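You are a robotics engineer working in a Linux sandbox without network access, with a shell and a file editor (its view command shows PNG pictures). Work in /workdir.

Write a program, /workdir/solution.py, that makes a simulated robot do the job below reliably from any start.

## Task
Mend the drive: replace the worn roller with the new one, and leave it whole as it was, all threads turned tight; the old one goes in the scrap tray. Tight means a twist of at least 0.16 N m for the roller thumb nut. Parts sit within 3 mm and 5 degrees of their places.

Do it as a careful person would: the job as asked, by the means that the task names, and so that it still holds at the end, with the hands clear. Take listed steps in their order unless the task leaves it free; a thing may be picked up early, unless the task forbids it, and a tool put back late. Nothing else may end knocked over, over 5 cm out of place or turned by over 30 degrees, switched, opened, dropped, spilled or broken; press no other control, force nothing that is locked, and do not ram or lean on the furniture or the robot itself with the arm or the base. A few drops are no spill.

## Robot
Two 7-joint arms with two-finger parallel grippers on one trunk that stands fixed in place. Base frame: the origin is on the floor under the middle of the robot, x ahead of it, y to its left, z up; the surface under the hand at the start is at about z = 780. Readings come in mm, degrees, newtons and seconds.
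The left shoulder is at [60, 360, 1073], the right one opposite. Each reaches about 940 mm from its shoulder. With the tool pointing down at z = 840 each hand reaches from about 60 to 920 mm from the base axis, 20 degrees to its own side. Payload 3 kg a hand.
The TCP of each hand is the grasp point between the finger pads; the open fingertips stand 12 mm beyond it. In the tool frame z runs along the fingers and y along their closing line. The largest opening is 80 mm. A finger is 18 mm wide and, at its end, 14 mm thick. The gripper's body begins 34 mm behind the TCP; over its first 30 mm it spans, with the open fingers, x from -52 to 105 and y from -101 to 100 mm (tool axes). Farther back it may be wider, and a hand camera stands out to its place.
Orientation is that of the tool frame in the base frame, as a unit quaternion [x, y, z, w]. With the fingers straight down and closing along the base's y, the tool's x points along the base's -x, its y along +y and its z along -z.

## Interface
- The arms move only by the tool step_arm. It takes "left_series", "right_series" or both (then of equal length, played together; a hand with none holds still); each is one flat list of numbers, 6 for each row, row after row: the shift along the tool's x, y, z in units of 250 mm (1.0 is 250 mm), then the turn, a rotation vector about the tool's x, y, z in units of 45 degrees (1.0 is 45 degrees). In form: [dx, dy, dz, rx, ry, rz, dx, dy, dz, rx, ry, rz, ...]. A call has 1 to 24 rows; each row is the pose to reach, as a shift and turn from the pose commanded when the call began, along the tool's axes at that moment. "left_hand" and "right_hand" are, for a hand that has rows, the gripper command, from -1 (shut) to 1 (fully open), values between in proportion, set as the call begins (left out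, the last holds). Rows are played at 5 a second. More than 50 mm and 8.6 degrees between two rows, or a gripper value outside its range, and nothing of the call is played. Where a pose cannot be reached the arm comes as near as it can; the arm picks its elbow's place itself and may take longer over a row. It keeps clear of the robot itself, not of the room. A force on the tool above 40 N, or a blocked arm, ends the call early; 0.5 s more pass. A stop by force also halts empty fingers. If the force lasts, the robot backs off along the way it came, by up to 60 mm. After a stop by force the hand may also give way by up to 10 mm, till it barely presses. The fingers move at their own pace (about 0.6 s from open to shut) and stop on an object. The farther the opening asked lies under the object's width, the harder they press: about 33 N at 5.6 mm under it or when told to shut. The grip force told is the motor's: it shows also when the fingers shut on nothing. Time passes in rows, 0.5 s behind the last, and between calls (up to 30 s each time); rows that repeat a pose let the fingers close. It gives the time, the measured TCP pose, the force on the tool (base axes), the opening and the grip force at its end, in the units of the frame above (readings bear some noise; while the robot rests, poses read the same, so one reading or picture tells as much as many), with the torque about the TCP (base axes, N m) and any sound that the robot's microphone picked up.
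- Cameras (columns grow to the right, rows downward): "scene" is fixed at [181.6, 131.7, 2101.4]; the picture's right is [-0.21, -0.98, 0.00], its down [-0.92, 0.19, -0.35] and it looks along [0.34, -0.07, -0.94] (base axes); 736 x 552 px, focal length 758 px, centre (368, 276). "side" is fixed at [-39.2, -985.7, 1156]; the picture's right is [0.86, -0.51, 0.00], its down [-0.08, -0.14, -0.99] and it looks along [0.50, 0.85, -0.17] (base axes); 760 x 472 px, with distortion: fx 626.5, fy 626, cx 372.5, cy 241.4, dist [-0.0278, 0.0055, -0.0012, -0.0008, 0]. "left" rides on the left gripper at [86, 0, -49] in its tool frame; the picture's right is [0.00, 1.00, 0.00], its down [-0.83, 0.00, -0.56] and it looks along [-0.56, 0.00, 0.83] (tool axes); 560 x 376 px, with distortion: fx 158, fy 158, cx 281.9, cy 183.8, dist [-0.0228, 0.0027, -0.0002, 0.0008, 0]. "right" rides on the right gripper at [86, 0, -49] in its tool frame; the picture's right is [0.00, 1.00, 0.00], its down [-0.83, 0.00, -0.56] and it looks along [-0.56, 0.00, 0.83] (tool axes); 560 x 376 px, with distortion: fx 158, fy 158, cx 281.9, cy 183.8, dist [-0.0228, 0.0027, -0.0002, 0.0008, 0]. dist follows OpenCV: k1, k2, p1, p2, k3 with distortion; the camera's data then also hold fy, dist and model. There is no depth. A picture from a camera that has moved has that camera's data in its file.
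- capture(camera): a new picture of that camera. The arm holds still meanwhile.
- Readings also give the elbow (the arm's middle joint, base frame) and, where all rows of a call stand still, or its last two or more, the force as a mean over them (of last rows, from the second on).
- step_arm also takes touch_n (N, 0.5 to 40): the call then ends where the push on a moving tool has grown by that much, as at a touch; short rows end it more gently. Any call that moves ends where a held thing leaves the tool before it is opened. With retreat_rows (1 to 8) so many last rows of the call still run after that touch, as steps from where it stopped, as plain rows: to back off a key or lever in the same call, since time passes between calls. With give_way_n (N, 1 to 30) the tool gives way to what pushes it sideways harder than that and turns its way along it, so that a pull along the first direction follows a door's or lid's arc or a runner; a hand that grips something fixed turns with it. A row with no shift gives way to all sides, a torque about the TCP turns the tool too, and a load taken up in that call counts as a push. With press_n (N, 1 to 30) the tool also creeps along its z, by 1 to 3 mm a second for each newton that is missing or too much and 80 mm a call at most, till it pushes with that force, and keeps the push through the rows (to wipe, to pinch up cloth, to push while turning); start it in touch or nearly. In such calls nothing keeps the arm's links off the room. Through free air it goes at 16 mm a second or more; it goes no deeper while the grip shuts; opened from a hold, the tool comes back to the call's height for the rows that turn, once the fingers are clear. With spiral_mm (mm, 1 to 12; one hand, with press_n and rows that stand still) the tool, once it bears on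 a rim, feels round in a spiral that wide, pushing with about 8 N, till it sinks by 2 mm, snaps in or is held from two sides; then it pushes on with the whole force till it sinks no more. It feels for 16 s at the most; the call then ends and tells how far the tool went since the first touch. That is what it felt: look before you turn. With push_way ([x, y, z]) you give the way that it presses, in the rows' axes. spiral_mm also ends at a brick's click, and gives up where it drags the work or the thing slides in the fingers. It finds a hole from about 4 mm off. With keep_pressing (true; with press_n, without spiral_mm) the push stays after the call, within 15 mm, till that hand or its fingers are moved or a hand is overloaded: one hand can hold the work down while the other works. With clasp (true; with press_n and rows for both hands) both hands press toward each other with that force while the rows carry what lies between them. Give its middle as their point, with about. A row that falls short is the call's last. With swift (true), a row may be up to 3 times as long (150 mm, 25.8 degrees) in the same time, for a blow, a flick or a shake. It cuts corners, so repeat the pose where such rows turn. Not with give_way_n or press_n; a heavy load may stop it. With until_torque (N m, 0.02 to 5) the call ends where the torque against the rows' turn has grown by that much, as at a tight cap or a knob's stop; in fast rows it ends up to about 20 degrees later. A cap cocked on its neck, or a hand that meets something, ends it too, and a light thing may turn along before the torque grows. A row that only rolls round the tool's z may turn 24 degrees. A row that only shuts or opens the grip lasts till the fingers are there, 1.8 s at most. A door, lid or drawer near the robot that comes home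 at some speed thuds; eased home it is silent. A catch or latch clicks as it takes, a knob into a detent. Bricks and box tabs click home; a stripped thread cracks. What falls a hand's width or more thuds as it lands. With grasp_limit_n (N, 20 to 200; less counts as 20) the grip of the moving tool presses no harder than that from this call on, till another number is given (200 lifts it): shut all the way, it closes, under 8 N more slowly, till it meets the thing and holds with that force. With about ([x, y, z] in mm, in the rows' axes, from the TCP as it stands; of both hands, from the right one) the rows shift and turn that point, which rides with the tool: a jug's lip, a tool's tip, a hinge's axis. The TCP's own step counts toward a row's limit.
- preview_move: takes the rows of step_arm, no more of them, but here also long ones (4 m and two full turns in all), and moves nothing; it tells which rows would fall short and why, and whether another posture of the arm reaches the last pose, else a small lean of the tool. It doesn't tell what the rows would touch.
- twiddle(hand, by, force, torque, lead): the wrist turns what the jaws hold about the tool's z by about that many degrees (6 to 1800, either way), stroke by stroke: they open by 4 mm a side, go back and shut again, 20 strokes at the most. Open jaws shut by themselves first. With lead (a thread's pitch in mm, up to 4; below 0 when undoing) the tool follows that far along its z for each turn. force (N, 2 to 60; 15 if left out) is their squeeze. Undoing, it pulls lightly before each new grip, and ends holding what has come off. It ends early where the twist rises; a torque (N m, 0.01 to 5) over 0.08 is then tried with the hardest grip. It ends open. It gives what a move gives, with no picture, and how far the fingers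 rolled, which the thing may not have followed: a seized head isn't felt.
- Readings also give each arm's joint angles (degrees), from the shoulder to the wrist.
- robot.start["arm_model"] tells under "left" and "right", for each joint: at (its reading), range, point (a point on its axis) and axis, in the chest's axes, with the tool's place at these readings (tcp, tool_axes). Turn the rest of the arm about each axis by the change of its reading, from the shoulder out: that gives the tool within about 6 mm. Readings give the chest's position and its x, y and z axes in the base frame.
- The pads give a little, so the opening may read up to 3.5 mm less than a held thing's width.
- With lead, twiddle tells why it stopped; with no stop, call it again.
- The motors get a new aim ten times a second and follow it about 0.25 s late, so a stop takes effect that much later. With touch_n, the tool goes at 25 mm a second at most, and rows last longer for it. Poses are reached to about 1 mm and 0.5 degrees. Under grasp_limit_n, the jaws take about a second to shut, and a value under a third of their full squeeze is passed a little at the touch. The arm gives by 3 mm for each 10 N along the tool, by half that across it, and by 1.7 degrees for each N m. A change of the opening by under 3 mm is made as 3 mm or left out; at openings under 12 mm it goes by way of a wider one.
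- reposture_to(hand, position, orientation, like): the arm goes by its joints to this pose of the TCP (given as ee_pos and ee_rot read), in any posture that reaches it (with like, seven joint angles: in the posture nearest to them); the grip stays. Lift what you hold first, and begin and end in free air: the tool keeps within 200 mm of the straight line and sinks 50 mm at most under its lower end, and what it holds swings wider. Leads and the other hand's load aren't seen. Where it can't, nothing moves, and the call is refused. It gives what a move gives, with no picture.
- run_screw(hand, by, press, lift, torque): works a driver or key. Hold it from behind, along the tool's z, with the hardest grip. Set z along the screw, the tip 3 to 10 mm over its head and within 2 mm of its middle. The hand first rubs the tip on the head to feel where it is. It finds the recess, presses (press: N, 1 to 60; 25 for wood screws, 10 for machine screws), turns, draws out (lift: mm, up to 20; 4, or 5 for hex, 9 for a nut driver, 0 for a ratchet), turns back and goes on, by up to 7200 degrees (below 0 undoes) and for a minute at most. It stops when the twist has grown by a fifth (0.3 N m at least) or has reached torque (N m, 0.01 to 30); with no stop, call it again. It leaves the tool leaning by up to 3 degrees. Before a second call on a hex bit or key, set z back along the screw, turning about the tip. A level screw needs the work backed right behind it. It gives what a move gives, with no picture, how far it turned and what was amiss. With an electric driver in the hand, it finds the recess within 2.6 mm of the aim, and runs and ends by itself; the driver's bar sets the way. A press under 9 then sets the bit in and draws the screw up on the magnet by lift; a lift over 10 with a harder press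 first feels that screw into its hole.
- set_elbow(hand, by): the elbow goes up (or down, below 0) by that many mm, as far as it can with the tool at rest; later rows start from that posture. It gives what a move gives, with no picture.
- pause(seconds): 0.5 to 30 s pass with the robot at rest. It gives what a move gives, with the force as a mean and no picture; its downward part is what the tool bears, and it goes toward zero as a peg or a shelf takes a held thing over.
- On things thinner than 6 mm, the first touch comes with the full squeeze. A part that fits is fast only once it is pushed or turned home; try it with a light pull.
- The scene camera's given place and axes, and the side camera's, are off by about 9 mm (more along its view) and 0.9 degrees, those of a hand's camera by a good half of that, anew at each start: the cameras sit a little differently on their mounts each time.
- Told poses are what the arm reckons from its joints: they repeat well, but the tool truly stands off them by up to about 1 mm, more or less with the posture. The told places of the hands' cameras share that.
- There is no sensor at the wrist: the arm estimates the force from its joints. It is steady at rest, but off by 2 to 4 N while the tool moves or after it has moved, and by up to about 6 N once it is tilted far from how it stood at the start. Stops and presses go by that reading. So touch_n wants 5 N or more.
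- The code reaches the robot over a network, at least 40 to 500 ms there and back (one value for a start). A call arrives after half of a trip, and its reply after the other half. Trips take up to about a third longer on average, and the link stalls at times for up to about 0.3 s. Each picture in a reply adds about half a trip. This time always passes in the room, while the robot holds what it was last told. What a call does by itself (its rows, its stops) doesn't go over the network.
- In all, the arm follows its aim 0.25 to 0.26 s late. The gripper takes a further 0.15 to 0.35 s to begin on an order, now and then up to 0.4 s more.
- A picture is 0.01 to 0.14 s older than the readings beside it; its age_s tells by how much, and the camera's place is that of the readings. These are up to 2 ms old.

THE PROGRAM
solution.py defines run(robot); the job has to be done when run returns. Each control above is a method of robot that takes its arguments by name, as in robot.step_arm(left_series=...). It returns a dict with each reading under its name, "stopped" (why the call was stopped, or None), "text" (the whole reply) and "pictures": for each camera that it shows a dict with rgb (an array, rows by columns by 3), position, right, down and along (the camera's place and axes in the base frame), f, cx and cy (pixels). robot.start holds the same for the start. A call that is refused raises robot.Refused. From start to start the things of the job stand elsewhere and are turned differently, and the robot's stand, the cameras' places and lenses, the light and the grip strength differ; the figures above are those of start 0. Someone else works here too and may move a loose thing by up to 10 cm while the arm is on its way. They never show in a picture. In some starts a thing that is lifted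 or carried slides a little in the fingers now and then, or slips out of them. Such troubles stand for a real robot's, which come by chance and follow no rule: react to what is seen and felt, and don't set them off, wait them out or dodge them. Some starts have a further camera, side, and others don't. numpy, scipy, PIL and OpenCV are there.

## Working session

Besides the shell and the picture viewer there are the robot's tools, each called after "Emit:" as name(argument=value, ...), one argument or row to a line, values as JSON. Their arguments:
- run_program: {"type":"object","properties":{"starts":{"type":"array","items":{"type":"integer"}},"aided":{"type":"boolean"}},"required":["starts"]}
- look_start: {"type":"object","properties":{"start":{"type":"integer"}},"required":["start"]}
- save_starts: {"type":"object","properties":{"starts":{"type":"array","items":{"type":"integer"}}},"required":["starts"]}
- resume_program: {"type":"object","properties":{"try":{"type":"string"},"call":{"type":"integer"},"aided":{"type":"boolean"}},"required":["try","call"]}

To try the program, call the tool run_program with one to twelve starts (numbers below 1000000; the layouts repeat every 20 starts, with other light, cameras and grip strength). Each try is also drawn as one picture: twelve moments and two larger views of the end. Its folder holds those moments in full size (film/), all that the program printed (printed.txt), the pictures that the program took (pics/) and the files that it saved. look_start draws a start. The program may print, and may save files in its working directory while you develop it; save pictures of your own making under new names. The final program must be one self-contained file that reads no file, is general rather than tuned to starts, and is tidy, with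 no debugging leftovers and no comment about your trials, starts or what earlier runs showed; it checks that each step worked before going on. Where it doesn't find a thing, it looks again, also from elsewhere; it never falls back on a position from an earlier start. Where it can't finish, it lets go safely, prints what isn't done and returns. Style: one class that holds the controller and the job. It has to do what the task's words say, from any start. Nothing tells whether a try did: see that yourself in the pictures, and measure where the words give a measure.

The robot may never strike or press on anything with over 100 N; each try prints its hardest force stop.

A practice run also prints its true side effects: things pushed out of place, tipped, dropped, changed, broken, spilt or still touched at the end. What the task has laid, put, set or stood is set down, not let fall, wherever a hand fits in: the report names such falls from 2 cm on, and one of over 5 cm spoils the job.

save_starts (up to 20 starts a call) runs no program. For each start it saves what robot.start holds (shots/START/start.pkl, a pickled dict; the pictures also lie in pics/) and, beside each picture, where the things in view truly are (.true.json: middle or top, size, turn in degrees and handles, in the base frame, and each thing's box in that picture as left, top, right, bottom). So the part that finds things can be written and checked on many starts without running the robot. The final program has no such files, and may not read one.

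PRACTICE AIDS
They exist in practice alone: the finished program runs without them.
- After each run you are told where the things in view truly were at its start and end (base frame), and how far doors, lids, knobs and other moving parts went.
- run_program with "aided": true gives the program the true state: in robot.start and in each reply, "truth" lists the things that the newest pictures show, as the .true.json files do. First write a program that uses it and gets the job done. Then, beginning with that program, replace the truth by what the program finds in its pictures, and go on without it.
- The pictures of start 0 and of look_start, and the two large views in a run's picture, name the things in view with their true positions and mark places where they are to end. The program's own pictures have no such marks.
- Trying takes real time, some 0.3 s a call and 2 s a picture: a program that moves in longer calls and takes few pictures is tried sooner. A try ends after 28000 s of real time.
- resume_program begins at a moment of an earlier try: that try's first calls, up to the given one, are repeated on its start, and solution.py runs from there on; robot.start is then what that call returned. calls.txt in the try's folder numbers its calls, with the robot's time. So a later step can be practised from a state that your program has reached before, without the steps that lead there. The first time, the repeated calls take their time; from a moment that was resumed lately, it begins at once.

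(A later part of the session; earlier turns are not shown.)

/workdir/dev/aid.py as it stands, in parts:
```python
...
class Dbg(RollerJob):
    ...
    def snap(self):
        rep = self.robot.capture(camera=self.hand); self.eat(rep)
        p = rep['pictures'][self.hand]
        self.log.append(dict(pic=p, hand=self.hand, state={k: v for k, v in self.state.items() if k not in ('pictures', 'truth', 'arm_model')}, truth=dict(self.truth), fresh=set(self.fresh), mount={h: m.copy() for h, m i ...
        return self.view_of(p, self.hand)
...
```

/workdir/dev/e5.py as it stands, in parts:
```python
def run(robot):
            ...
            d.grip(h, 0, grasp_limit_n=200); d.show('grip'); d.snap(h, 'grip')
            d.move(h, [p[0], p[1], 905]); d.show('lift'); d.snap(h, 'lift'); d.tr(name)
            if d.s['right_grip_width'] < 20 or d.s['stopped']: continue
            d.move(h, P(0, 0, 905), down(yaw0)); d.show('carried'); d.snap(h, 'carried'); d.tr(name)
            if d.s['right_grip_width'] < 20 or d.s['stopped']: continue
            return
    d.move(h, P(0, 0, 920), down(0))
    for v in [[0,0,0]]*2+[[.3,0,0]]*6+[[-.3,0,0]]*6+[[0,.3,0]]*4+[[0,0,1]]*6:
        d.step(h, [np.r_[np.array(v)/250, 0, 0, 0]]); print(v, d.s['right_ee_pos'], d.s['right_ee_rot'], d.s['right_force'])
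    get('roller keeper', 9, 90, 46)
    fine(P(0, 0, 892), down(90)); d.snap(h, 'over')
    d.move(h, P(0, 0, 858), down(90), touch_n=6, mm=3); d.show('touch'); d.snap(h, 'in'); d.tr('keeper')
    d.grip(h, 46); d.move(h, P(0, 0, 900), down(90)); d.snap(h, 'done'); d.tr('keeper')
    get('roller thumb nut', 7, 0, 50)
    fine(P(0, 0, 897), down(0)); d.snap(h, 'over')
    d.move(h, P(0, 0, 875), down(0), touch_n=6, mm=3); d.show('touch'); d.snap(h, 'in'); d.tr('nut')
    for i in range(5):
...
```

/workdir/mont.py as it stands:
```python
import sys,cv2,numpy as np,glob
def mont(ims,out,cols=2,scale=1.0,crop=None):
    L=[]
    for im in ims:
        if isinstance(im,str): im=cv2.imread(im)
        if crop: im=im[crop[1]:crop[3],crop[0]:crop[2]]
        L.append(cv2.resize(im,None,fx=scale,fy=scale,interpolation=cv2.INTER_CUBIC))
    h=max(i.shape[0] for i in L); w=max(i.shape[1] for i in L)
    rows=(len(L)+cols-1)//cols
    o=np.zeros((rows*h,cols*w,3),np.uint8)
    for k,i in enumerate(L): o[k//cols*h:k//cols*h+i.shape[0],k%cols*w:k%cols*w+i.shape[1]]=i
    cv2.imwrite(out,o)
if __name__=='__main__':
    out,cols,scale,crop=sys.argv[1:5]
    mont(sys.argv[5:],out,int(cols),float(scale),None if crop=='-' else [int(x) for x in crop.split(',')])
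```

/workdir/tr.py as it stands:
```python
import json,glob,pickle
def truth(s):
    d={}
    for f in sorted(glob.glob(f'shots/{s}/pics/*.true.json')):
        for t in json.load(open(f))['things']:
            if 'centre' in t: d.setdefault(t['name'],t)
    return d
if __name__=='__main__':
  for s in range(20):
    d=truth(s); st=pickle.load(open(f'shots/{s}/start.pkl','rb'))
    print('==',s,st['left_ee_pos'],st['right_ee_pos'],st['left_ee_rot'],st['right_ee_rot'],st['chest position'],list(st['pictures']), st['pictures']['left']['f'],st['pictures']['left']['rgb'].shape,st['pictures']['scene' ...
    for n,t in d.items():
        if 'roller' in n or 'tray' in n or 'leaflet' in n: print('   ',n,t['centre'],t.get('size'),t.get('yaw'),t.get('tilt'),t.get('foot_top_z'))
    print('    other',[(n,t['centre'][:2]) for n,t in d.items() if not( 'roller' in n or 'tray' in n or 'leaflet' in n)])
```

```bash
cd /workdir && sed -n 300,372p core.py
```

```text
        line = pixels[:, None] + offsets[:, None] * normal[:, None]
        profile = sum(self.sample(view.rgb, line + k * along[:, None]) for k in (-1, 0, 1)) / 3
        slope = np.linalg.norm(profile[:, 2:] - profile[:, :-2], axis=2)
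        before, here, after, offsets = slope[:, :-2], slope[:, 1:-1], slope[:, 2:], offsets[2:-2]
        contrast = here / (profile[:, 2:-2].mean(axis=2) + 40) * ((here >= before) & (here >= after))
        best = np.arange(len(pixels)), np.argmax(np.sqrt(contrast) * np.exp(-0.5 * (offsets / reach) ** 2), axis=1)
        between = (before - after)[best] / np.minimum((before - 2 * here + after)[best], -1e-6)
        offset = offsets[best[1]] + 0.25 * np.clip(between, -1, 1)
        return seen, pixels + offset[:, None] * normal, normal, np.clip(contrast[best] / 0.12, 0, 1) ** 2

    def solve(self, views, model, spread, reaches):
        """Robust least squares on the model's parameters. Returns them and the share of the outline seen."""
        values, stiffness = np.zeros(len(spread)), 1 / np.square(spread)
        for reach in reaches:
            found = [self.find_edges(view, outline, reach) for view, outline in zip(views, model(values))]
            strength = np.concatenate([edges[3] for edges in found])
            if len(strength) < 12:
                return values, 0.0

            def misses(trial):
                return np.concatenate([((self.project(view, outline[seen, 0]) - pixels) * normal).sum(axis=1)
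                                       for view, outline, (seen, pixels, normal, _) in zip(views, model(trial), found)])

            miss = misses(values)
            slopes = np.stack([(misses(values + 0.01 * unit) - miss) / 0.01 for unit in np.eye(len(values))], axis=1)
            change = np.zeros(len(values))
            for _ in range(4):
                weight = strength / (1 + ((miss + slopes @ change) / (0.4 * reach)) ** 2) ** 2
                change = -np.linalg.solve(slopes.T @ (weight[:, None] * slopes) + np.diag(stiffness),
                                          slopes.T @ (weight * miss) + stiffness * values)
            values = values + change
        return values, float(np.mean(strength * np.exp(-0.5 * misses(values) ** 2)))

    def fit(self, views, part, pose, spread, reaches=(4, 3, 2, 2, 1.5, 1.5)):
        """Refine a part's pose. spread: how far it may be off across, in height, in tilt and in heading."""
        across, height, lean, turn = spread

        def model(values):
            return [placed(part.outline, moved(pose, values[:3], values[3:]))] * len(views)

        is_round = part.size[0] == part.size[1]
        values, support = self.solve(views, model, [across, across, height, lean, lean, 0.01 if is_round else turn], reaches)
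        return moved(pose, values[:3], values[3:]), support

    def calibrate(self, views, keeper, height_spread):
        """Find how the camera truly sits on the hand, together with the pose of the fitted keeper."""
        start = self.mount[self.hand]
        clear_of_nut = (np.abs(BAR[:, 0, 1]) > 24) & ((BAR[:, 0, 2] > 0) | (BAR[:, 3, 1] == 0))
        outline = np.concatenate([BAR[clear_of_nut], placed(NUT.outline, frame((NUT.seat - KEEPER.seat) * UP))])

        def model(values):
            for view in views:
                view.pose = view.told @ frame(start[:3] + values[:3], start[3:] + values[3:6])
            return [placed(outline, moved(keeper, values[6:9], values[9] * UP))] * len(views)

        values, support = self.solve(views, model, [5, 5, 5, 0.4, 0.4, 0.4, 10, 10, height_spread, 5],
                                     (12, 10, 8, 6, 4, 3, 2, 2, 1.5, 1.5))
        self.mount[self.hand] = start + values[:6]
        return moved(keeper, values[6:9], values[9] * UP), support

#FINDER

    # Room for the gripper

    def obstacles(self, part):
        """Points on the tops of the drive, the tray's rim and the loose parts other than the given one."""
        def top(pose, x0, x1, y0, y1, z):
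            x, y = np.meshgrid(np.linspace(x0, x1, int(x1 - x0) // 5 + 2), np.linspace(y0, y1, int(y1 - y0) // 5 + 2))
            return apply(pose, np.c_[x.ravel(), y.ravel(), np.full(x.size, z)])

        points = [top(self.drive, *box) for box in DRIVE]
        for other in (NUT, KEEPER, SPACER, WORN, NEW, TRAY):
            if other is not part and other.name in self.where:
```

```bash
cd /workdir && cat runs/010_start0/printed.txt | cut -c1-230; ls runs/010_start0/pics | wc -l; nproc; free -g
```

```text
  26 #5 r calibrated keeper [601.  -50.  856.6] h0.0 t0.0 q0.82 | true [601 -50 856] -90.0 0 | tcp [601.3, -52.1, 905.0] w0.0 mount [ 0.48  5.72  6.87  0.08  0.36 -0.19]
  49 #11 l calibrated keeper [594.  -46.  856.6] h0.0 t0.0 q0.58 | true [601 -50 856] -90.0 0 | tcp [593.2, -49.3, 905.2] w80.0 mount [ 1.68 -4.1   8.19 -0.16  0.19 -0.06]
  61 #13 r free thumb nut [600.6 -49.8 869.8] h0.0 t0.7 q0.71 | true [601 -50 869] -90.0 0 | tcp [670.4, -49.4, 896.3] w79.8
  61 #13 r found thumb nut [600.7 -49.8 869.7] h0.0 t0.0 q0.70 | true [601 -50 869] -90.0 0 | tcp [670.4, -49.4, 896.3] w79.8
  64 #14 r hover thumb nut [600.8 -49.9 869.5] h0.0 t0.0 q0.72 | true [601 -50 869] -90.0 0 | tcp [600.7, -49.6, 903.1] w47.8
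  67 #15 r held thumb nut [600.7 -50.1 869.5] h0.0 t0.0 q0.82 | true [601 -50 869] -90.0 0 | tcp [600.4, -50.2, 875.9] w31.2
 129 #15 r twiddle | tcp [601.4, -50.0, 878.6] w48.5 ['fingers rolled: -720.0', 'strokes: 6']
 194 #15 r twiddle | tcp [601.0, -50.2, 881.2] w48.5 ['fingers rolled: -720.0', 'strokes: 5']
 256 #15 r twiddle | tcp [600.4, -49.3, 888.7] w31.5 ['fingers rolled: -720.0', 'strokes: 5', 'stopped: it has come off its thread and is still held']
 274 #18 r free thumb nut [ 627.  -266.4  788.3] h-0.0 t1.1 q0.92 | true [ 626 -267  788] 91.0 0 | tcp [698.3, -266.1, 896.0] w80.0
 274 #18 r found thumb nut [ 626.9 -266.5  788.4] h-0.0 t0.0 q0.92 | true [ 626 -267  788] 91.0 0 | tcp [698.3, -266.1, 896.0] w80.0
 280 #20 r free keeper [600.7 -50.1 857.1] h-0.0 t0.9 q0.85 | true [601 -50 856] -90.0 0 | tcp [600.2, 19.9, 896.9] w80.0
 280 #20 r found keeper [600.7 -50.1 857.1] h-0.0 t0.0 q0.85 | true [601 -50 856] -90.0 0 | tcp [600.2, 19.9, 896.9] w80.0
 283 #21 r hover keeper [600.8 -50.1 856.9] h-0.0 t0.0 q0.84 | true [601 -50 856] -90.0 0 | tcp [600.6, -50.2, 884.4] w44.0
 286 #22 r held keeper [600.5 -50.5 856.9] h-0.0 t0.0 q0.79 | true [601 -50 856] -90.0 0 | tcp [600.9, -49.9, 866.1] w29.0
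 303 #25 r free keeper [808.7 -57.9 784.8] h0.4 t0.9 q0.93 | true [809 -58 784] -90.0 0 | tcp [800.0, -86.6, 905.4] w80.0
 303 #25 r found keeper [808.6 -57.9 784.9] h0.4 t0.0 q0.93 | true [809 -58 784] -90.0 0 | tcp [800.0, -86.6, 905.4] w80.0
 309 #27 r free spacer [601.2 -50.1 848. ] h-0.0 t2.8 q0.76 | true [601 -50 848] -90.0 0 | tcp [669.8, -50.4, 899.8] w80.0
 309 #27 r found spacer [601.1 -50.1 848.1] h-0.0 t0.0 q0.75 | true [601 -50 848] -90.0 0 | tcp [669.8, -50.4, 899.8] w80.0
 312 #28 r hover spacer [601.1 -50.1 848.4] h-0.0 t0.0 q0.75 | true [601 -50 848] -90.0 0 | tcp [600.2, -50.1, 876.6] w37.8
 316 #29 r held spacer [601.3 -50.4 848.4] h-0.0 t0.0 q0.64 | true [601 -50 848] -90.0 0 | tcp [601.0, -50.1, 857.5] w23.0
 332 #32 r free spacer [ 583.  -251.3  783.4] h-0.0 t2.9 q0.95 | true [ 582 -251  784] -71.0 0 | tcp [651.5, -249.9, 896.3] w80.0
 332 #32 r found spacer [ 582.8 -251.3  783.5] h-0.0 t0.0 q0.94 | true [ 582 -251  784] -71.0 0 | tcp [651.5, -249.9, 896.3] w80.0
 337 #34 r free scrap tray [589.8 135.  792.8] h-0.1 t1.2 q0.94 | true [590 135 793] -90.0 0 | tcp [660.5, 135.1, 897.3] w80.0
 337 #34 r found scrap tray [589.8 134.9 792.8] h-0.0 t0.0 q0.93 | true [590 135 793] -90.0 0 | tcp [660.5, 135.1, 897.3] w80.0
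 343 #36 r free worn roller [601.2 -50.1 837.1] h0.0 t1.9 q0.57 | true [601 -50 837] -90.0 0 | tcp [670.7, -50.4, 896.2] w80.0
 343 #36 r found worn roller [601.1 -50.1 837.3] h0.0 t0.0 q0.57 | true [601 -50 837] -90.0 0 | tcp [670.7, -50.4, 896.2] w80.0
 346 #37 r hover worn roller [601.1 -50.1 837.2] h0.0 t0.0 q0.56 | true [601 -50 837] -90.0 0 | tcp [601.1, -50.2, 869.4] w46.0
 349 #38 r held worn roller [601.7 -50.2 837.2] h0.0 t0.0 q0.44 | true [601 -50 837] -90.0 0 | tcp [600.8, -50.2, 845.1] w39.5
 365 #40 r free scrap tray [590.6 135.7 792.7] h-0.1 t1.2 q0.89 | true [591 135 793] -90.0 0 | tcp [659.5, 135.4, 896.0] w79.5
 365 #40 r found scrap tray [590.6 135.5 792.7] h-0.1 t0.0 q0.89 | true [591 135 793] -90.0 0 | tcp [659.5, 135.4, 896.0] w79.5
 368 #42 r free worn roller [589.2 134.8 790.7] h0.0 t1.6 q0.69 | true [589 135 791] -90.0 0 | tcp [660.0, 135.1, 896.9] w79.5
 368 #42 r found worn roller [589.3 134.7 790.6] h0.0 t0.0 q0.69 | true [589 135 791] -90.0 0 | tcp [660.0, 135.1, 896.9] w79.5
 375 #44 r free new roller [ 616.9 -184.9  786.3] h0.0 t2.4 q0.87 | true [ 616 -185  787] 161.0 0 | tcp [685.2, -184.7, 896.5] w79.5
 375 #44 r found new roller [ 616.6 -185.   786.5] h0.0 t0.0 q0.87 | true [ 616 -185  787] 161.0 0 | tcp [685.2, -184.7, 896.5] w79.5
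 380 #45 r hover new roller [ 616.6 -184.9  786.9] h0.0 t0.0 q0.78 | true [ 616 -185  787] 161.0 0 | tcp [616.6, -185.1, 818.7] w55.5
 383 #46 r held new roller [ 617.  -183.9  786.9] h0.0 t0.0 q0.66 | true [ 617 -185  787] 161.0 0 | tcp [616.7, -185.0, 795.0] w39.0
   STOP t=386 right [610.9, -136.1, 897.9] 0.0 stopped in row 4 (right hand): the held thing left the tool; the commanded pose is now the measured one
 396 #50 r free new roller [ 612.9 -163.5  786.4] h0.0 t1.7 q0.87 | true [ 612 -164  787] 146.0 0 | tcp [681.8, -164.6, 896.5] w80.0
 396 #50 r found new roller [ 612.7 -163.5  786.6] h0.0 t0.0 q0.86 | true [ 612 -164  787] 146.0 0 | tcp [681.8, -164.6, 896.5] w80.0
 402 #51 r hover new roller [ 612.6 -163.3  787.8] h0.0 t0.0 q0.77 | true [ 612 -164  787] 146.0 0 | tcp [612.5, -162.9, 821.3] w56.0
 406 #52 r held new roller [ 612.9 -163.6  787.8] h0.0 t0.0 q0.74 | true [ 613 -164  787] 146.0 0 | tcp [613.0, -163.0, 798.5] w39.2
 414 #53 r over new roller [601.1 -50.2 890.8] h-79.6 t0.3 q0.87 | true [601 -50 890] 66.0 0 | tcp [601.4, -50.3, 901.6] w39.2
 420 #54 r down new roller [601.3 -49.6 837.5] h-80.1 t0.1 q0.68 | true [601 -50 837] 66.0 0 | tcp [601.7, -49.6, 848.6] w39.2
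 426 #56 r free new roller [601.7 -49.5 836.6] h0.0 t2.5 q0.69 | true [601 -50 837] 66.0 0 | tcp [671.0, -49.8, 896.5] w80.0
 426 #56 r found new roller [601.5 -49.6 836.8] h0.0 t0.0 q0.70 | true [601 -50 837] 66.0 0 | tcp [671.0, -49.8, 896.5] w80.0
 430 #58 r free spacer [ 582.6 -251.4  784.1] h-0.0 t3.0 q0.95 | true [ 582 -251  784] -71.0 0 | tcp [653.2, -250.7, 896.0] w80.0
 430 #58 r found spacer [ 582.5 -251.4  784.3] h-0.0 t0.0 q0.95 | true [ 582 -251  784] -71.0 0 | tcp [653.2, -250.7, 896.0] w80.0
 434 #59 r hover spacer [ 582.5 -251.4  784.1] h-0.0 t0.0 q0.97 | true [ 582 -251  784] -71.0 0 | tcp [582.8, -251.6, 811.7] w40.0
 437 #60 r held spacer [ 582.8 -251.1  784.1] h-0.0 t0.0 q0.88 | true [ 582 -251  784] -71.0 0 | tcp [582.5, -251.3, 793.1] w22.5
 445 #61 r over spacer [600.8 -50.2 888.3] h0.3 t0.7 q0.86 | true [600 -50 888] -71.0 0 | tcp [600.4, -50.3, 897.1] w22.5
 450 #62 r down spacer [601.3 -49.9 848.4] h0.3 t0.2 q0.60 | true [601 -50 848] -71.0 0 | tcp [601.0, -50.1, 856.9] w22.5
 456 #64 r free spacer [600.9 -49.9 848.4] h-0.0 t5.4 q0.76 | true [600 -50 848] -71.0 0 | tcp [670.8, -49.7, 896.4] w79.5
 456 #64 r found spacer [600.9 -49.9 848.4] h-0.0 t5.4 q0.76 | true [600 -50 848] -71.0 0 | tcp [670.8, -49.7, 896.4] w79.5
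 459 #65 r hover spacer [600.8 -49.9 848.5] h-0.0 t3.7 q0.74 | true [600 -50 848] -71.0 0 | tcp [599.9, -50.2, 875.3] w39.5
 462 #66 r held spacer [600.9 -50.3 848.4] h-0.0 t2.5 q0.58 | true [600 -50 848] -71.0 0 | tcp [600.7, -50.0, 857.2] w22.8
 479 #69 r free spacer [ 621.  -219.7  784. ] h0.0 t2.9 q0.95 | true [ 620 -220  784] -11.0 0 | tcp [690.5, -219.5, 896.6] w80.0
 479 #69 r found spacer [ 620.8 -219.8  784.2] h0.0 t0.0 q0.95 | true [ 620 -220  784] -11.0 0 | tcp [690.5, -219.5, 896.6] w80.0
 483 #70 r hover spacer [ 620.7 -219.7  784.1] h0.0 t0.0 q0.96 | true [ 620 -220  784] -11.0 0 | tcp [620.6, -219.8, 811.3] w40.0
 486 #71 r held spacer [ 620.7 -219.3  784.1] h0.0 t0.0 q0.89 | true [ 621 -220  784] -11.0 0 | tcp [620.6, -219.5, 793.1] w22.5
 491 #72 r over spacer [601.2 -50.5 887.2] h-59.9 t0.4 q0.87 | true [601 -50 888] -71.0 0 | tcp [601.0, -50.4, 896.4] w22.5
 495 #73 r down spacer [601.5 -50.4 848.2] h-59.9 t0.1 q0.62 | true [601 -50 848] -71.0 0 | tcp [601.3, -50.4, 856.8] w22.5
 502 #75 r free spacer [601.2 -50.3 848.4] h-0.0 t4.4 q0.75 | true [601 -50 848] -71.0 0 | tcp [670.9, -51.3, 896.1] w80.0
 502 #75 r found spacer [601.  -50.3 848.4] h-0.0 t0.0 q0.71 | true [601 -50 848] -71.0 0 | tcp [670.9, -51.3, 896.1] w80.0
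 507 #77 r free keeper [809.  -58.  784.5] h0.5 t1.9 q0.95 | true [809 -58 784] -90.0 0 | tcp [802.2, -86.1, 896.5] w80.0
 507 #77 r found keeper [808.7 -57.9 784.9] h0.4 t0.0 q0.94 | true [809 -58 784] -90.0 0 | tcp [802.2, -86.1, 896.5] w80.0
 513 #78 r hover keeper [808.5 -57.9 784.7] h0.3 t0.0 q0.90 | true [809 -58 784] -90.0 0 | tcp [808.9, -58.7, 813.7] w46.0
 523 #80 r free keeper [809.  -58.  784.6] h0.4 t2.1 q0.92 | true [809 -58 784] -90.0 0 | tcp [802.1, -85.5, 896.6] w80.0
 523 #80 r found keeper [808.8 -58.  785. ] h0.4 t0.0 q0.91 | true [809 -58 784] -90.0 0 | tcp [802.1, -85.5, 896.6] w80.0
 528 #81 r hover keeper [808.6 -57.8 784.9] h0.3 t0.0 q0.93 | true [809 -58 784] -90.0 0 | tcp [808.9, -58.2, 814.9] w46.0
 531 #82 r held keeper [808.4 -57.6 784.8] h0.4 t0.0 q0.93 | true [809 -58 784] -90.0 0 | tcp [808.5, -58.4, 796.8] w29.0
 538 #83 r over keeper [601.  -50.1 886.6] h-0.3 t0.7 q0.92 | true [601 -50 886] -90.0 0 | tcp [601.1, -50.7, 899.1] w29.0
 542 #84 r down keeper [601.2 -50.  856.6] h-0.3 t0.3 q0.69 | true [601 -50 856] -90.0 0 | tcp [601.3, -50.8, 868.9] w29.0
 548 #86 r free keeper [601.2 -50.3 857. ] h-0.1 t1.1 q0.85 | true [601 -50 856] -90.0 0 | tcp [600.9, 20.4, 896.8] w80.0
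 548 #86 r found keeper [601.3 -50.2 856.7] h-0.2 t0.0 q0.85 | true [601 -50 856] -90.0 0 | tcp [600.9, 20.4, 896.8] w80.0
 554 #88 r free thumb nut [ 626.7 -266.7  788.5] h-0.0 t0.6 q0.91 | true [ 626 -267  788] 91.0 0 | tcp [697.1, -266.3, 895.7] w80.0
 554 #88 r found thumb nut [ 626.6 -266.7  788.6] h-0.0 t0.0 q0.91 | true [ 626 -267  788] 91.0 0 | tcp [697.1, -266.3, 895.7] w80.0
 557 #89 r hover thumb nut [ 626.6 -266.6  788.9] h-0.0 t0.0 q0.89 | true [ 626 -267  788] 91.0 0 | tcp [626.8, -267.1, 822.1] w48.0
 561 #90 r held thumb nut [ 626.6 -267.2  788.9] h-0.0 t0.0 q0.85 | true [ 626 -267  789] 91.0 0 | tcp [626.6, -267.0, 795.6] w31.2
 568 #91 r over thumb nut [600.3 -49.8 891.3] h-0.0 t0.5 q0.73 | true [600 -50 891] 91.0 0 | tcp [600.4, -49.5, 897.9] w31.2
 571 #92 r down thumb nut [600.7 -50.2 876.9] h-0.0 t0.2 q0.84 | true [601 -50 876] 91.0 0 | tcp [600.8, -50.0, 883.6] w31.2
 625 #92 r twiddle | tcp [600.9, -50.2, 880.7] w48.5 ['fingers rolled: 720.0', 'strokes: 6']
 681 #92 r twiddle | tcp [600.3, -50.0, 878.1] w48.5 ['fingers rolled: 720.0', 'strokes: 6']
 745 #92 r twiddle | tcp [600.7, -50.1, 876.5] w48.0 ['fingers rolled: 683.0', 'strokes: 7', 'stopped: the twist at the wrist rose to the torque asked for']
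 751 #94 r free thumb nut [600.8 -50.  869.4] h0.0 t1.1 q0.72 | true [601 -50 869] 96.0 0 | tcp [670.4, -50.2, 896.6] w80.0
 751 #94 r found thumb nut [600.7 -49.9 869.5] h0.0 t0.0 q0.73 | true [601 -50 869] 96.0 0 | tcp [670.4, -50.2, 896.6] w80.0
198
2
               total        used        free      shared  buff/cache   available
Mem:               3           0           3           0           0           3
Swap:              0           0           0
```

View /workdir/start0/pics/000_scene.png

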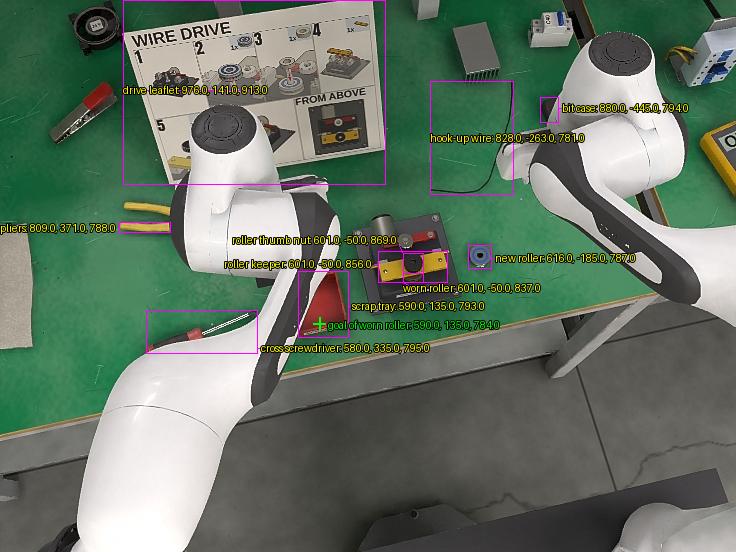

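View /workdir/start0/pics/000_right.png

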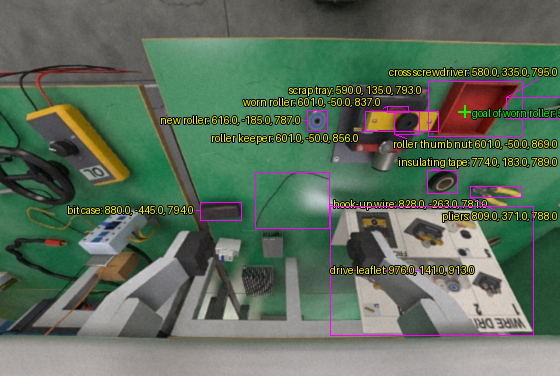

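```bash
cd /workdir && cat > lg.py <<'EOF'
import pickle,cv2,numpy as np,sys
from mont import mont
def load(run):
    import glob
    return pickle.load(open(glob.glob(f'runs/{run}*/log.pkl')[0],'rb'))
def show(L,idx,out,cols=3,scale=1.0,crop=None):
    ims=[]
    for i in idx:
        im=cv2.cvtColor(L[i]['pic']['rgb'],cv2.COLOR_RGB2BGR).copy()
        x,y=(crop[0]+5,crop[1]+15) if crop else (5,15)
        cv2.putText(im,str(i),(x,y),0,0.5,(0,255,255),1)
        ims.append(im)
    mont(ims,out,cols,scale,crop)
if __name__=='__main__':
    L=load(sys.argv[1]); show(L,[int(x) for x in sys.argv[2].split(',')],'v/a.png',int(sys.argv[3]) if len(sys.argv)>3 else 3,float(sys.argv[4]) if len(sys.argv)>4 else 1, [int(x) for x in sys.argv[5].split(',')] if len(sys.argv)>5 else None)
EOF
python lg.py 010 0,6,12,13,16,17,26,27,35,36,41,42 3
```

```text
(no output)
```

View /workdir/v/a.png

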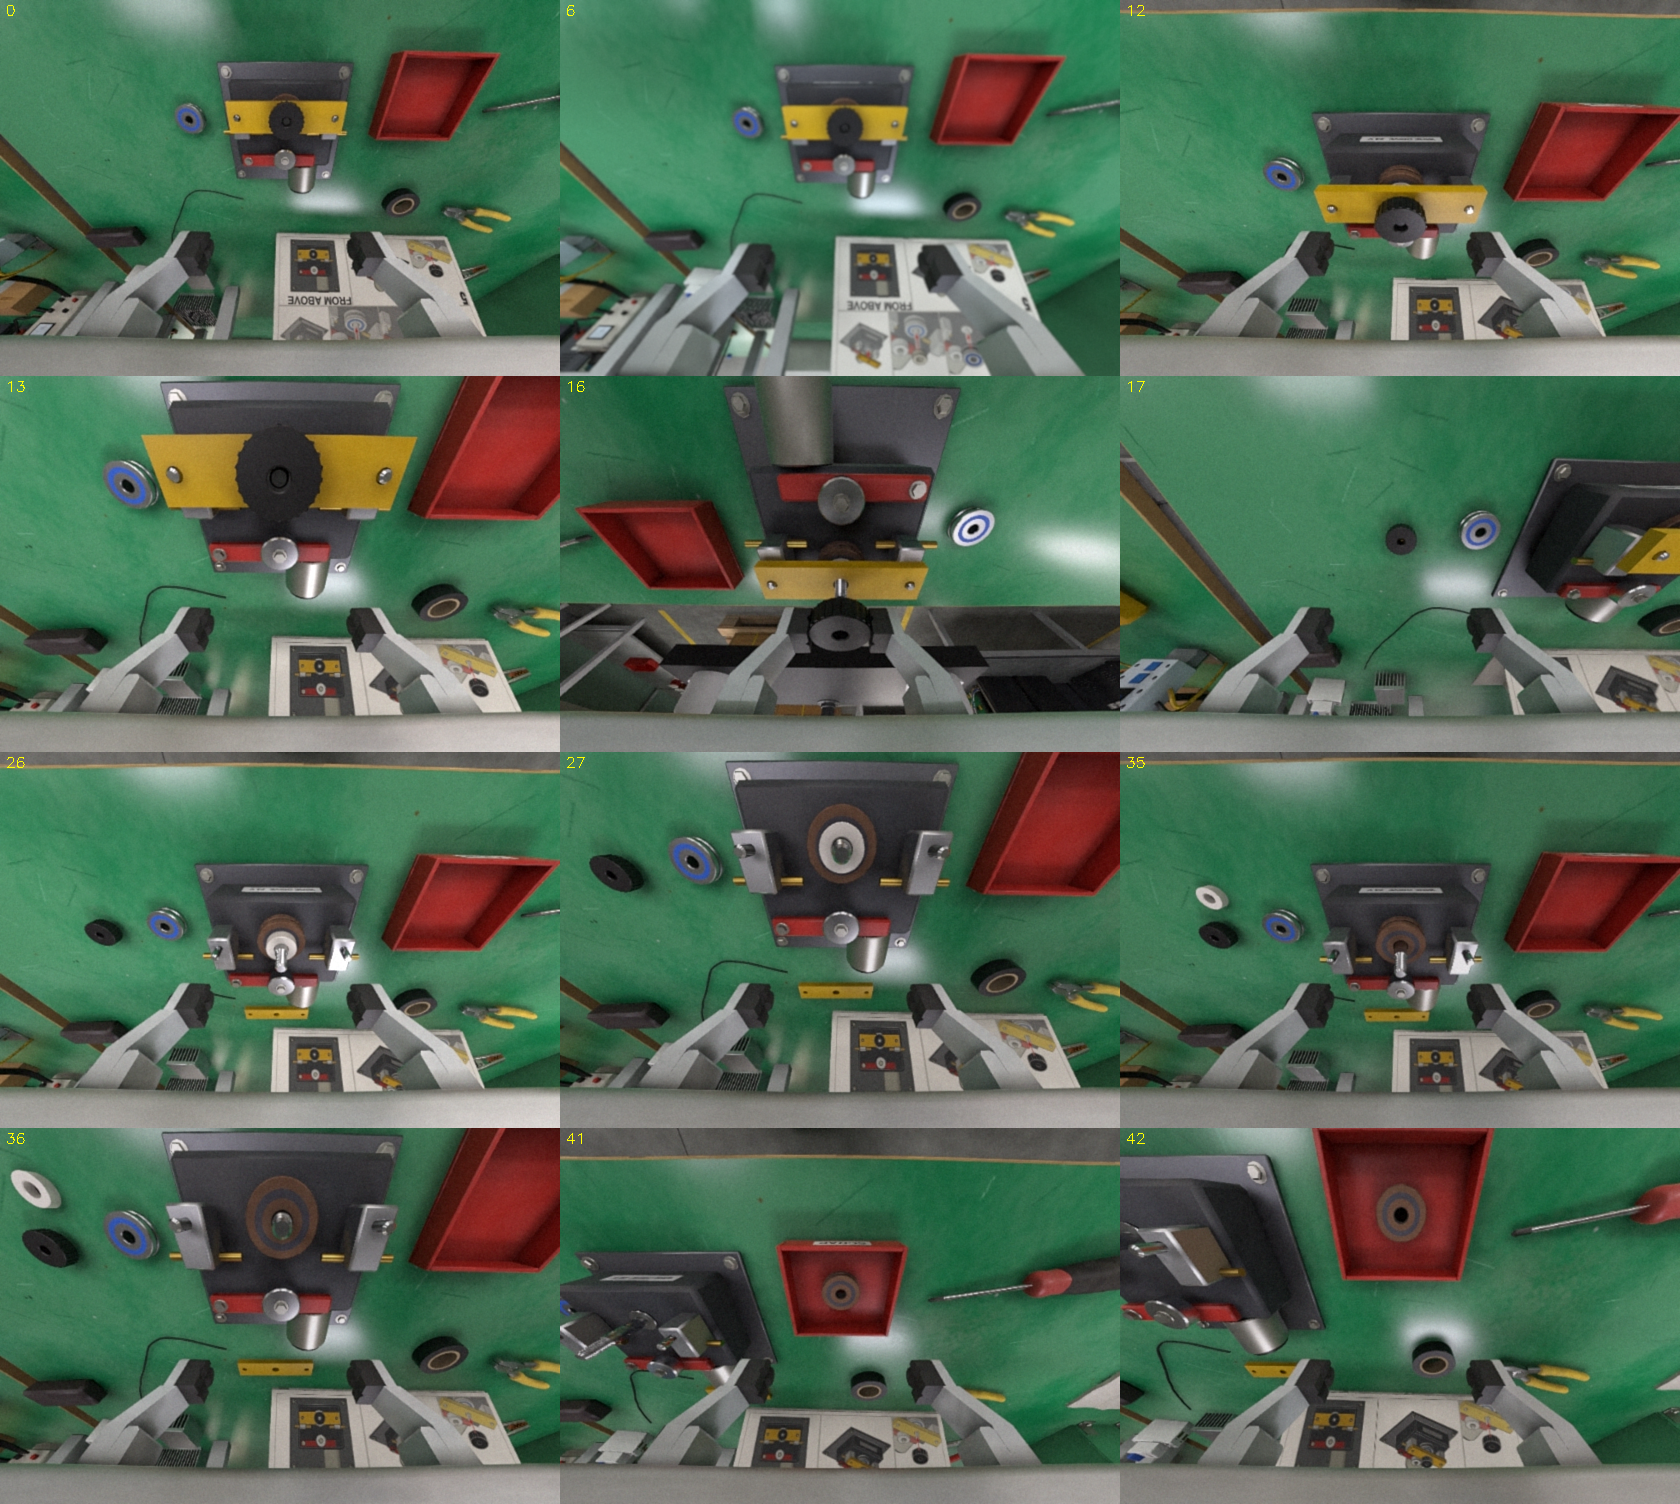

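```bash
cd /workdir && python - <<'EOF'
import pickle,cv2
from mont import mont
ims=[]
for s in range(20):
    st=pickle.load(open(f'shots/{s}/start.pkl','rb'))
    im=cv2.cvtColor(st['pictures']['right']['rgb'],cv2.COLOR_RGB2BGR).copy(); cv2.putText(im,str(s),(5,25),0,0.8,(0,255,255),2); ims.append(im)
    print(s, st['right_ee_pos'], st['left_ee_pos'], st['right_ee_rot'], im.shape, st['pictures']['right']['f'], list(st['pictures']))
mont(ims,'v/a.png',4,0.85)
EOF
```

```text
0 [617.6, -261.5, 1100.2] [613.7, 183.2, 1108.6] [0.0, 1.0, 0.0, 0.0] (376, 560, 3) 158.0 ['scene', 'right', 'left', 'side']
1 [582.9, -363.0, 1154.4] [554.4, 213.8, 1154.3] [0.0, 1.0, 0.0, 0.0] (376, 560, 3) 158.0 ['scene', 'right', 'left', 'side']
2 [471.8, -300.0, 1080.2] [530.4, 113.9, 1097.8] [0.002, 1.0, 0.001, -0.001] (376, 560, 3) 158.0 ['scene', 'right', 'left', 'side']
3 [607.7, -275.1, 1121.4] [621.9, 275.1, 1151.0] [0.0, 1.0, 0.0, 0.001] (376, 560, 3) 158.0 ['scene', 'right', 'left', 'side']
4 [579.3, -255.0, 1162.2] [552.5, 207.2, 1129.5] [0.001, 1.0, 0.0, 0.0] (376, 560, 3) 158.0 ['scene', 'right', 'left', 'side']
5 [503.7, -202.5, 1068.5] [553.4, 167.7, 1163.0] [-0.001, 1.0, -0.001, 0.0] (376, 560, 3) 158.0 ['scene', 'right', 'left', 'side']
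6 [621.2, -315.2, 1085.0] [611.5, 201.8, 1143.4] [0.0, 1.0, 0.0, -0.001] (376, 560, 3) 158.0 ['scene', 'right', 'left', 'side']
7 [603.9, -208.6, 1072.8] [528.9, 204.4, 1086.7] [0.0, 1.0, 0.0, 0.0] (376, 560, 3) 158.0 ['scene', 'right', 'left', 'side']
8 [521.4, -240.9, 1164.1] [546.2, 294.9, 1130.1] [0.0, 1.0, 0.0, 0.0] (376, 560, 3) 158.0 ['scene', 'right', 'left', 'side']
9 [486.7, -162.7, 1106.8] [522.3, 244.4, 1061.8] [0.0, 1.0, 0.0, -0.001] (376, 560, 3) 158.0 ['scene', 'right', 'left', 'side']
10 [662.6, -89.4, 1115.9] [523.1, 414.4, 1101.4] [0.0, 1.0, 0.0, 0.0] (376, 560, 3) 158.0 ['scene', 'right', 'left', 'side']
11 [567.6, -342.2, 1089.3] [606.4, 222.0, 1090.3] [0.0, 1.0, 0.0, 0.0] (376, 560, 3) 158.0 ['scene', 'right', 'left', 'side']
12 [651.7, -236.5, 1060.6] [510.0, 194.2, 1095.1] [0.0, 1.0, 0.0, 0.0] (376, 560, 3) 158.0 ['scene', 'right', 'left', 'side']
13 [620.2, -304.3, 1152.6] [489.8, 200.7, 1058.8] [0.002, 1.0, 0.001, -0.001] (376, 560, 3) 158.0 ['scene', 'right', 'left', 'side']
14 [493.4, -297.0, 1144.7] [616.8, 226.5, 1057.9] [0.0, 1.0, 0.0, 0.0] (376, 560, 3) 158.0 ['scene', 'right', 'left', 'side']
15 [530.0, -210.1, 1157.2] [597.5, 218.3, 1087.1] [0.001, 1.0, 0.0, 0.001] (376, 560, 3) 158.0 ['scene', 'right', 'left', 'side']
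16 [651.0, -163.1, 1165.6] [502.9, 284.2, 1118.9] [0.0, 1.0, 0.0, 0.0] (376, 560, 3) 158.0 ['scene', 'right', 'left', 'side']
17 [569.0, -311.0, 1150.3] [535.8, 241.0, 1127.4] [0.0, 1.0, 0.0, 0.0] (376, 560, 3) 158.0 ['scene', 'right', 'left', 'side']
18 [540.6, -209.1, 1097.7] [491.7, 149.9, 1068.1] [-0.001, 1.0, 0.0, 0.0] (376, 560, 3) 158.0 ['scene', 'right', 'left', 'side']
19 [502.9, -297.2, 1141.2] [584.7, 193.0, 1134.9] [0.0, 1.0, 0.0, 0.0] (376, 560, 3) 158.0 ['scene', 'right', 'left', 'side']
```

View /workdir/v/a.png

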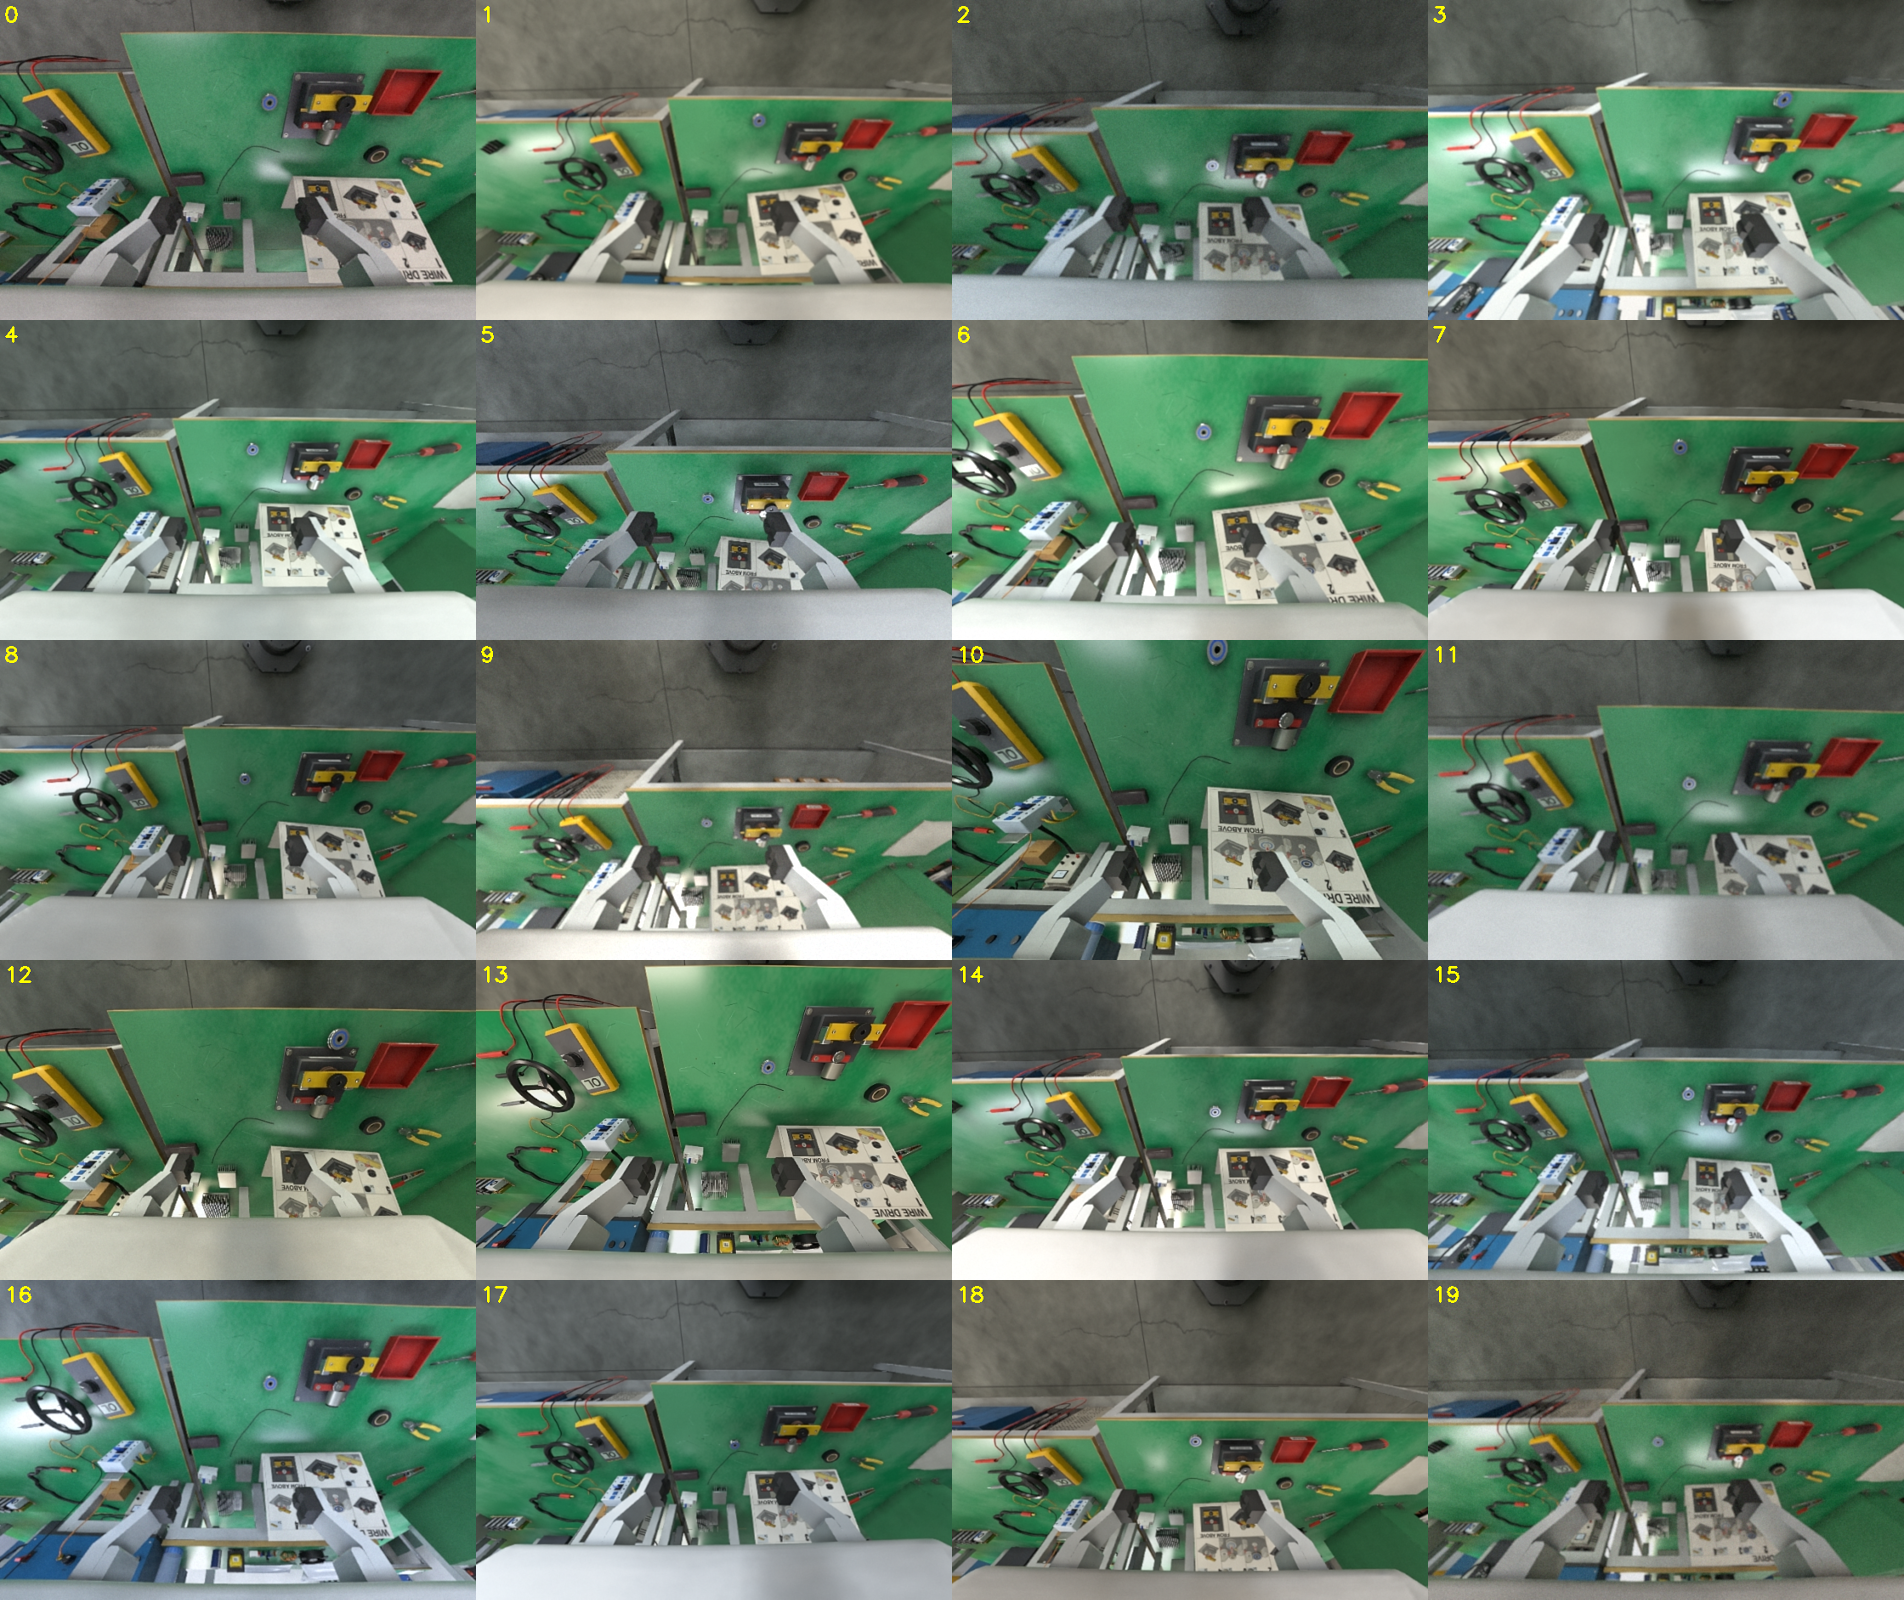

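```bash
cd /workdir && python - <<'EOF'
from tr import truth
import numpy as np
def st(p,z,s): return np.linalg.norm(np.array([p[0],p[1],z+207])-[60,360*s,1073])
for s in range(20):
    d=truth(s); k=np.array(d['roller keeper']['centre']); t=np.array(d['scrap tray']['centre']); n=np.array(d['new roller']['centre'])
    print(s,k[:2],'shaft R%.0f L%.0f'%(st(k,845,-1),st(k,845,1)),'tray',(t-k)[:2],'R%.0f L%.0f'%(st(t,800,-1),st(t,800,1)),'new',(n-k)[:2],'R%.0f L%.0f'%(st(n,795,-1),st(n,795,1)),'leaf',(np.array(d['drive leaflet']['centre'])-k)[:2])
print(truth(0).keys())
for n,t in truth(0).items(): print(n,np.array(t['centre'])-[601,-50,780],t.get('size'),t.get('yaw'))
EOF
```

```text
0 [601. -50.] shaft R624 L679 tray [-11. 185.] R728 L580 new [  15. -135.] R587 L782 leaf [375. 191.]Traceback (most recent call last):
  File "<stdin>", line 6, in <module>
KeyError: 'drive leaflet'
```

```bash
cd /workdir && python - <<'EOF'
from tr import truth
import numpy as np
def st(p,z,s): return np.linalg.norm(np.array([p[0],p[1],z+207])-[60,360*s,1073])
for s in range(20):
    d=truth(s); k=np.array(d['roller keeper']['centre']); t=np.array(d['scrap tray']['centre']); n=np.array(d['new roller']['centre'])
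    print(s,k[:2],'shaft R%.0f L%.0f'%(st(k,845,-1),st(k,845,1)),'tray',(t-k)[:2],'R%.0f L%.0f'%(st(t,800,-1),st(t,800,1)),'new',(n-k)[:2],'R%.0f L%.0f'%(st(n,795,-1),st(n,795,1)),'leaf',(np.array(d['drive leaflet']['centre'])-k)[:2] if 'drive leaflet' in d else '')
for n,t in truth(0).items(): print(n,np.array(t['centre'])-[601,-50,780],t.get('size'),t.get('yaw'))
EOF
```

```text
0 [601. -50.] shaft R624 L679 tray [-11. 185.] R728 L580 new [  15. -135.] R587 L782 leaf [375. 191.]
1 [701. -50.] shaft R712 L761 tray [-11. 185.] R804 L672 new [ -56. -179.] R604 L833 leaf 
2 [ 601. -100.] shaft R601 L710 tray [-11. 185.] R695 L601 new [  54. -132.] R613 L842 leaf 
3 [701.   0.] shaft R735 L735 tray [-11. 185.] R836 L657 new [-98.  22.] R668 L644 leaf 
4 [701.   0.] shaft R735 L735 tray [-11. 185.] R836 L657 new [ -27. -209.] R636 L840 leaf 
5 [701. -50.] shaft R712 L761 tray [-11. 185.] R804 L672 new [  42. -176.] R700 L903 leaf 
6 [ 601. -100.] shaft R601 L710 tray [-11. 185.] R695 L601 new [  31. -183.] R582 L864 leaf 
7 [701.  50.] shaft R761 L712 tray [-11. 185.] R869 L646 new [ -52. -227.] R621 L800 leaf 
8 [601.  50.] shaft R679 L624 tray [-11. 185.] R800 L549 new [  44. -268.] R606 L825 leaf 
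9 [751.   0.] shaft R779 L779 tray [-11. 185.] R874 L705 new [  18. -193.] R732 L902 leaf 
10 [551. 100.] shaft R673 L556 tray [-11. 185.] R807 L490 new [ -61. -144.] R538 L594 leaf [357.  60.]
11 [601. -50.] shaft R624 L679 tray [-11. 185.] R728 L580 new [  76. -228.] R626 L890 leaf 
12 [651. -50.] shaft R668 L720 tray [-11. 185.] R765 L626 new [-67.  25.] R626 L654 leaf 
13 [551.   0.] shaft R609 L609 tray [-11. 185.] R729 L515 new [  93. -149.] R625 L778 leaf 
14 [601. -50.] shaft R624 L679 tray [-11. 185.] R728 L580 new [  62. -168.] R624 L838 leaf [357.  78.]
15 [651.   0.] shaft R692 L692 tray [-11. 185.] R799 L609 new [ -18. -140.] R618 L764 leaf 
16 [601. 100.] shaft R710 L601 tray [-11. 185.] R837 L539 new [  61. -170.] R672 L743 leaf 
17 [701. -50.] shaft R712 L761 tray [-11. 185.] R804 L672 new [ 107. -185.] R762 L958 leaf 
18 [751. -50.] shaft R758 L804 tray [-11. 185.] R844 L719 new [ -48. -147.] R667 L854 leaf 
19 [701. -50.] shaft R712 L761 tray [-11. 185.] R804 L672 new [  18. -282.] R663 L958 leaf 
new roller [  15. -135.    7.] [40.0, 40.0, 14.0] 161.0
roller spacer [ 0.  0. 68.] [24.0, 24.0, 8.0] -90.0
roller keeper [ 0.  0. 76.] [116.0, 30.0, 8.0] -90.0
roller thumb nut [ 0.  0. 89.] [32.0, 32.0, 17.0] -90.0
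worn roller [ 0.  0. 57.] [40.0, 40.0, 14.0] -90.0
scrap tray [-11. 185.  13.] [110.0, 100.0, 26.0] -90.0
insulating tape [173. 233.   9.] [62.0, 62.0, 19.0] -111.0
cross screwdriver [-21. 385.  15.] [204.0, 34.0, 31.0] -77.0
hook-up wire [ 227. -213.    1.] None None
pliers [208. 421.   8.] [173.0, 40.0, 16.0] -108.0
drive leaflet [375. 191. 133.] [420.0, 193.0, 265.0] -92.0
bit case [ 279. -395.   14.] [115.0, 50.0, 28.0] -85.0
```

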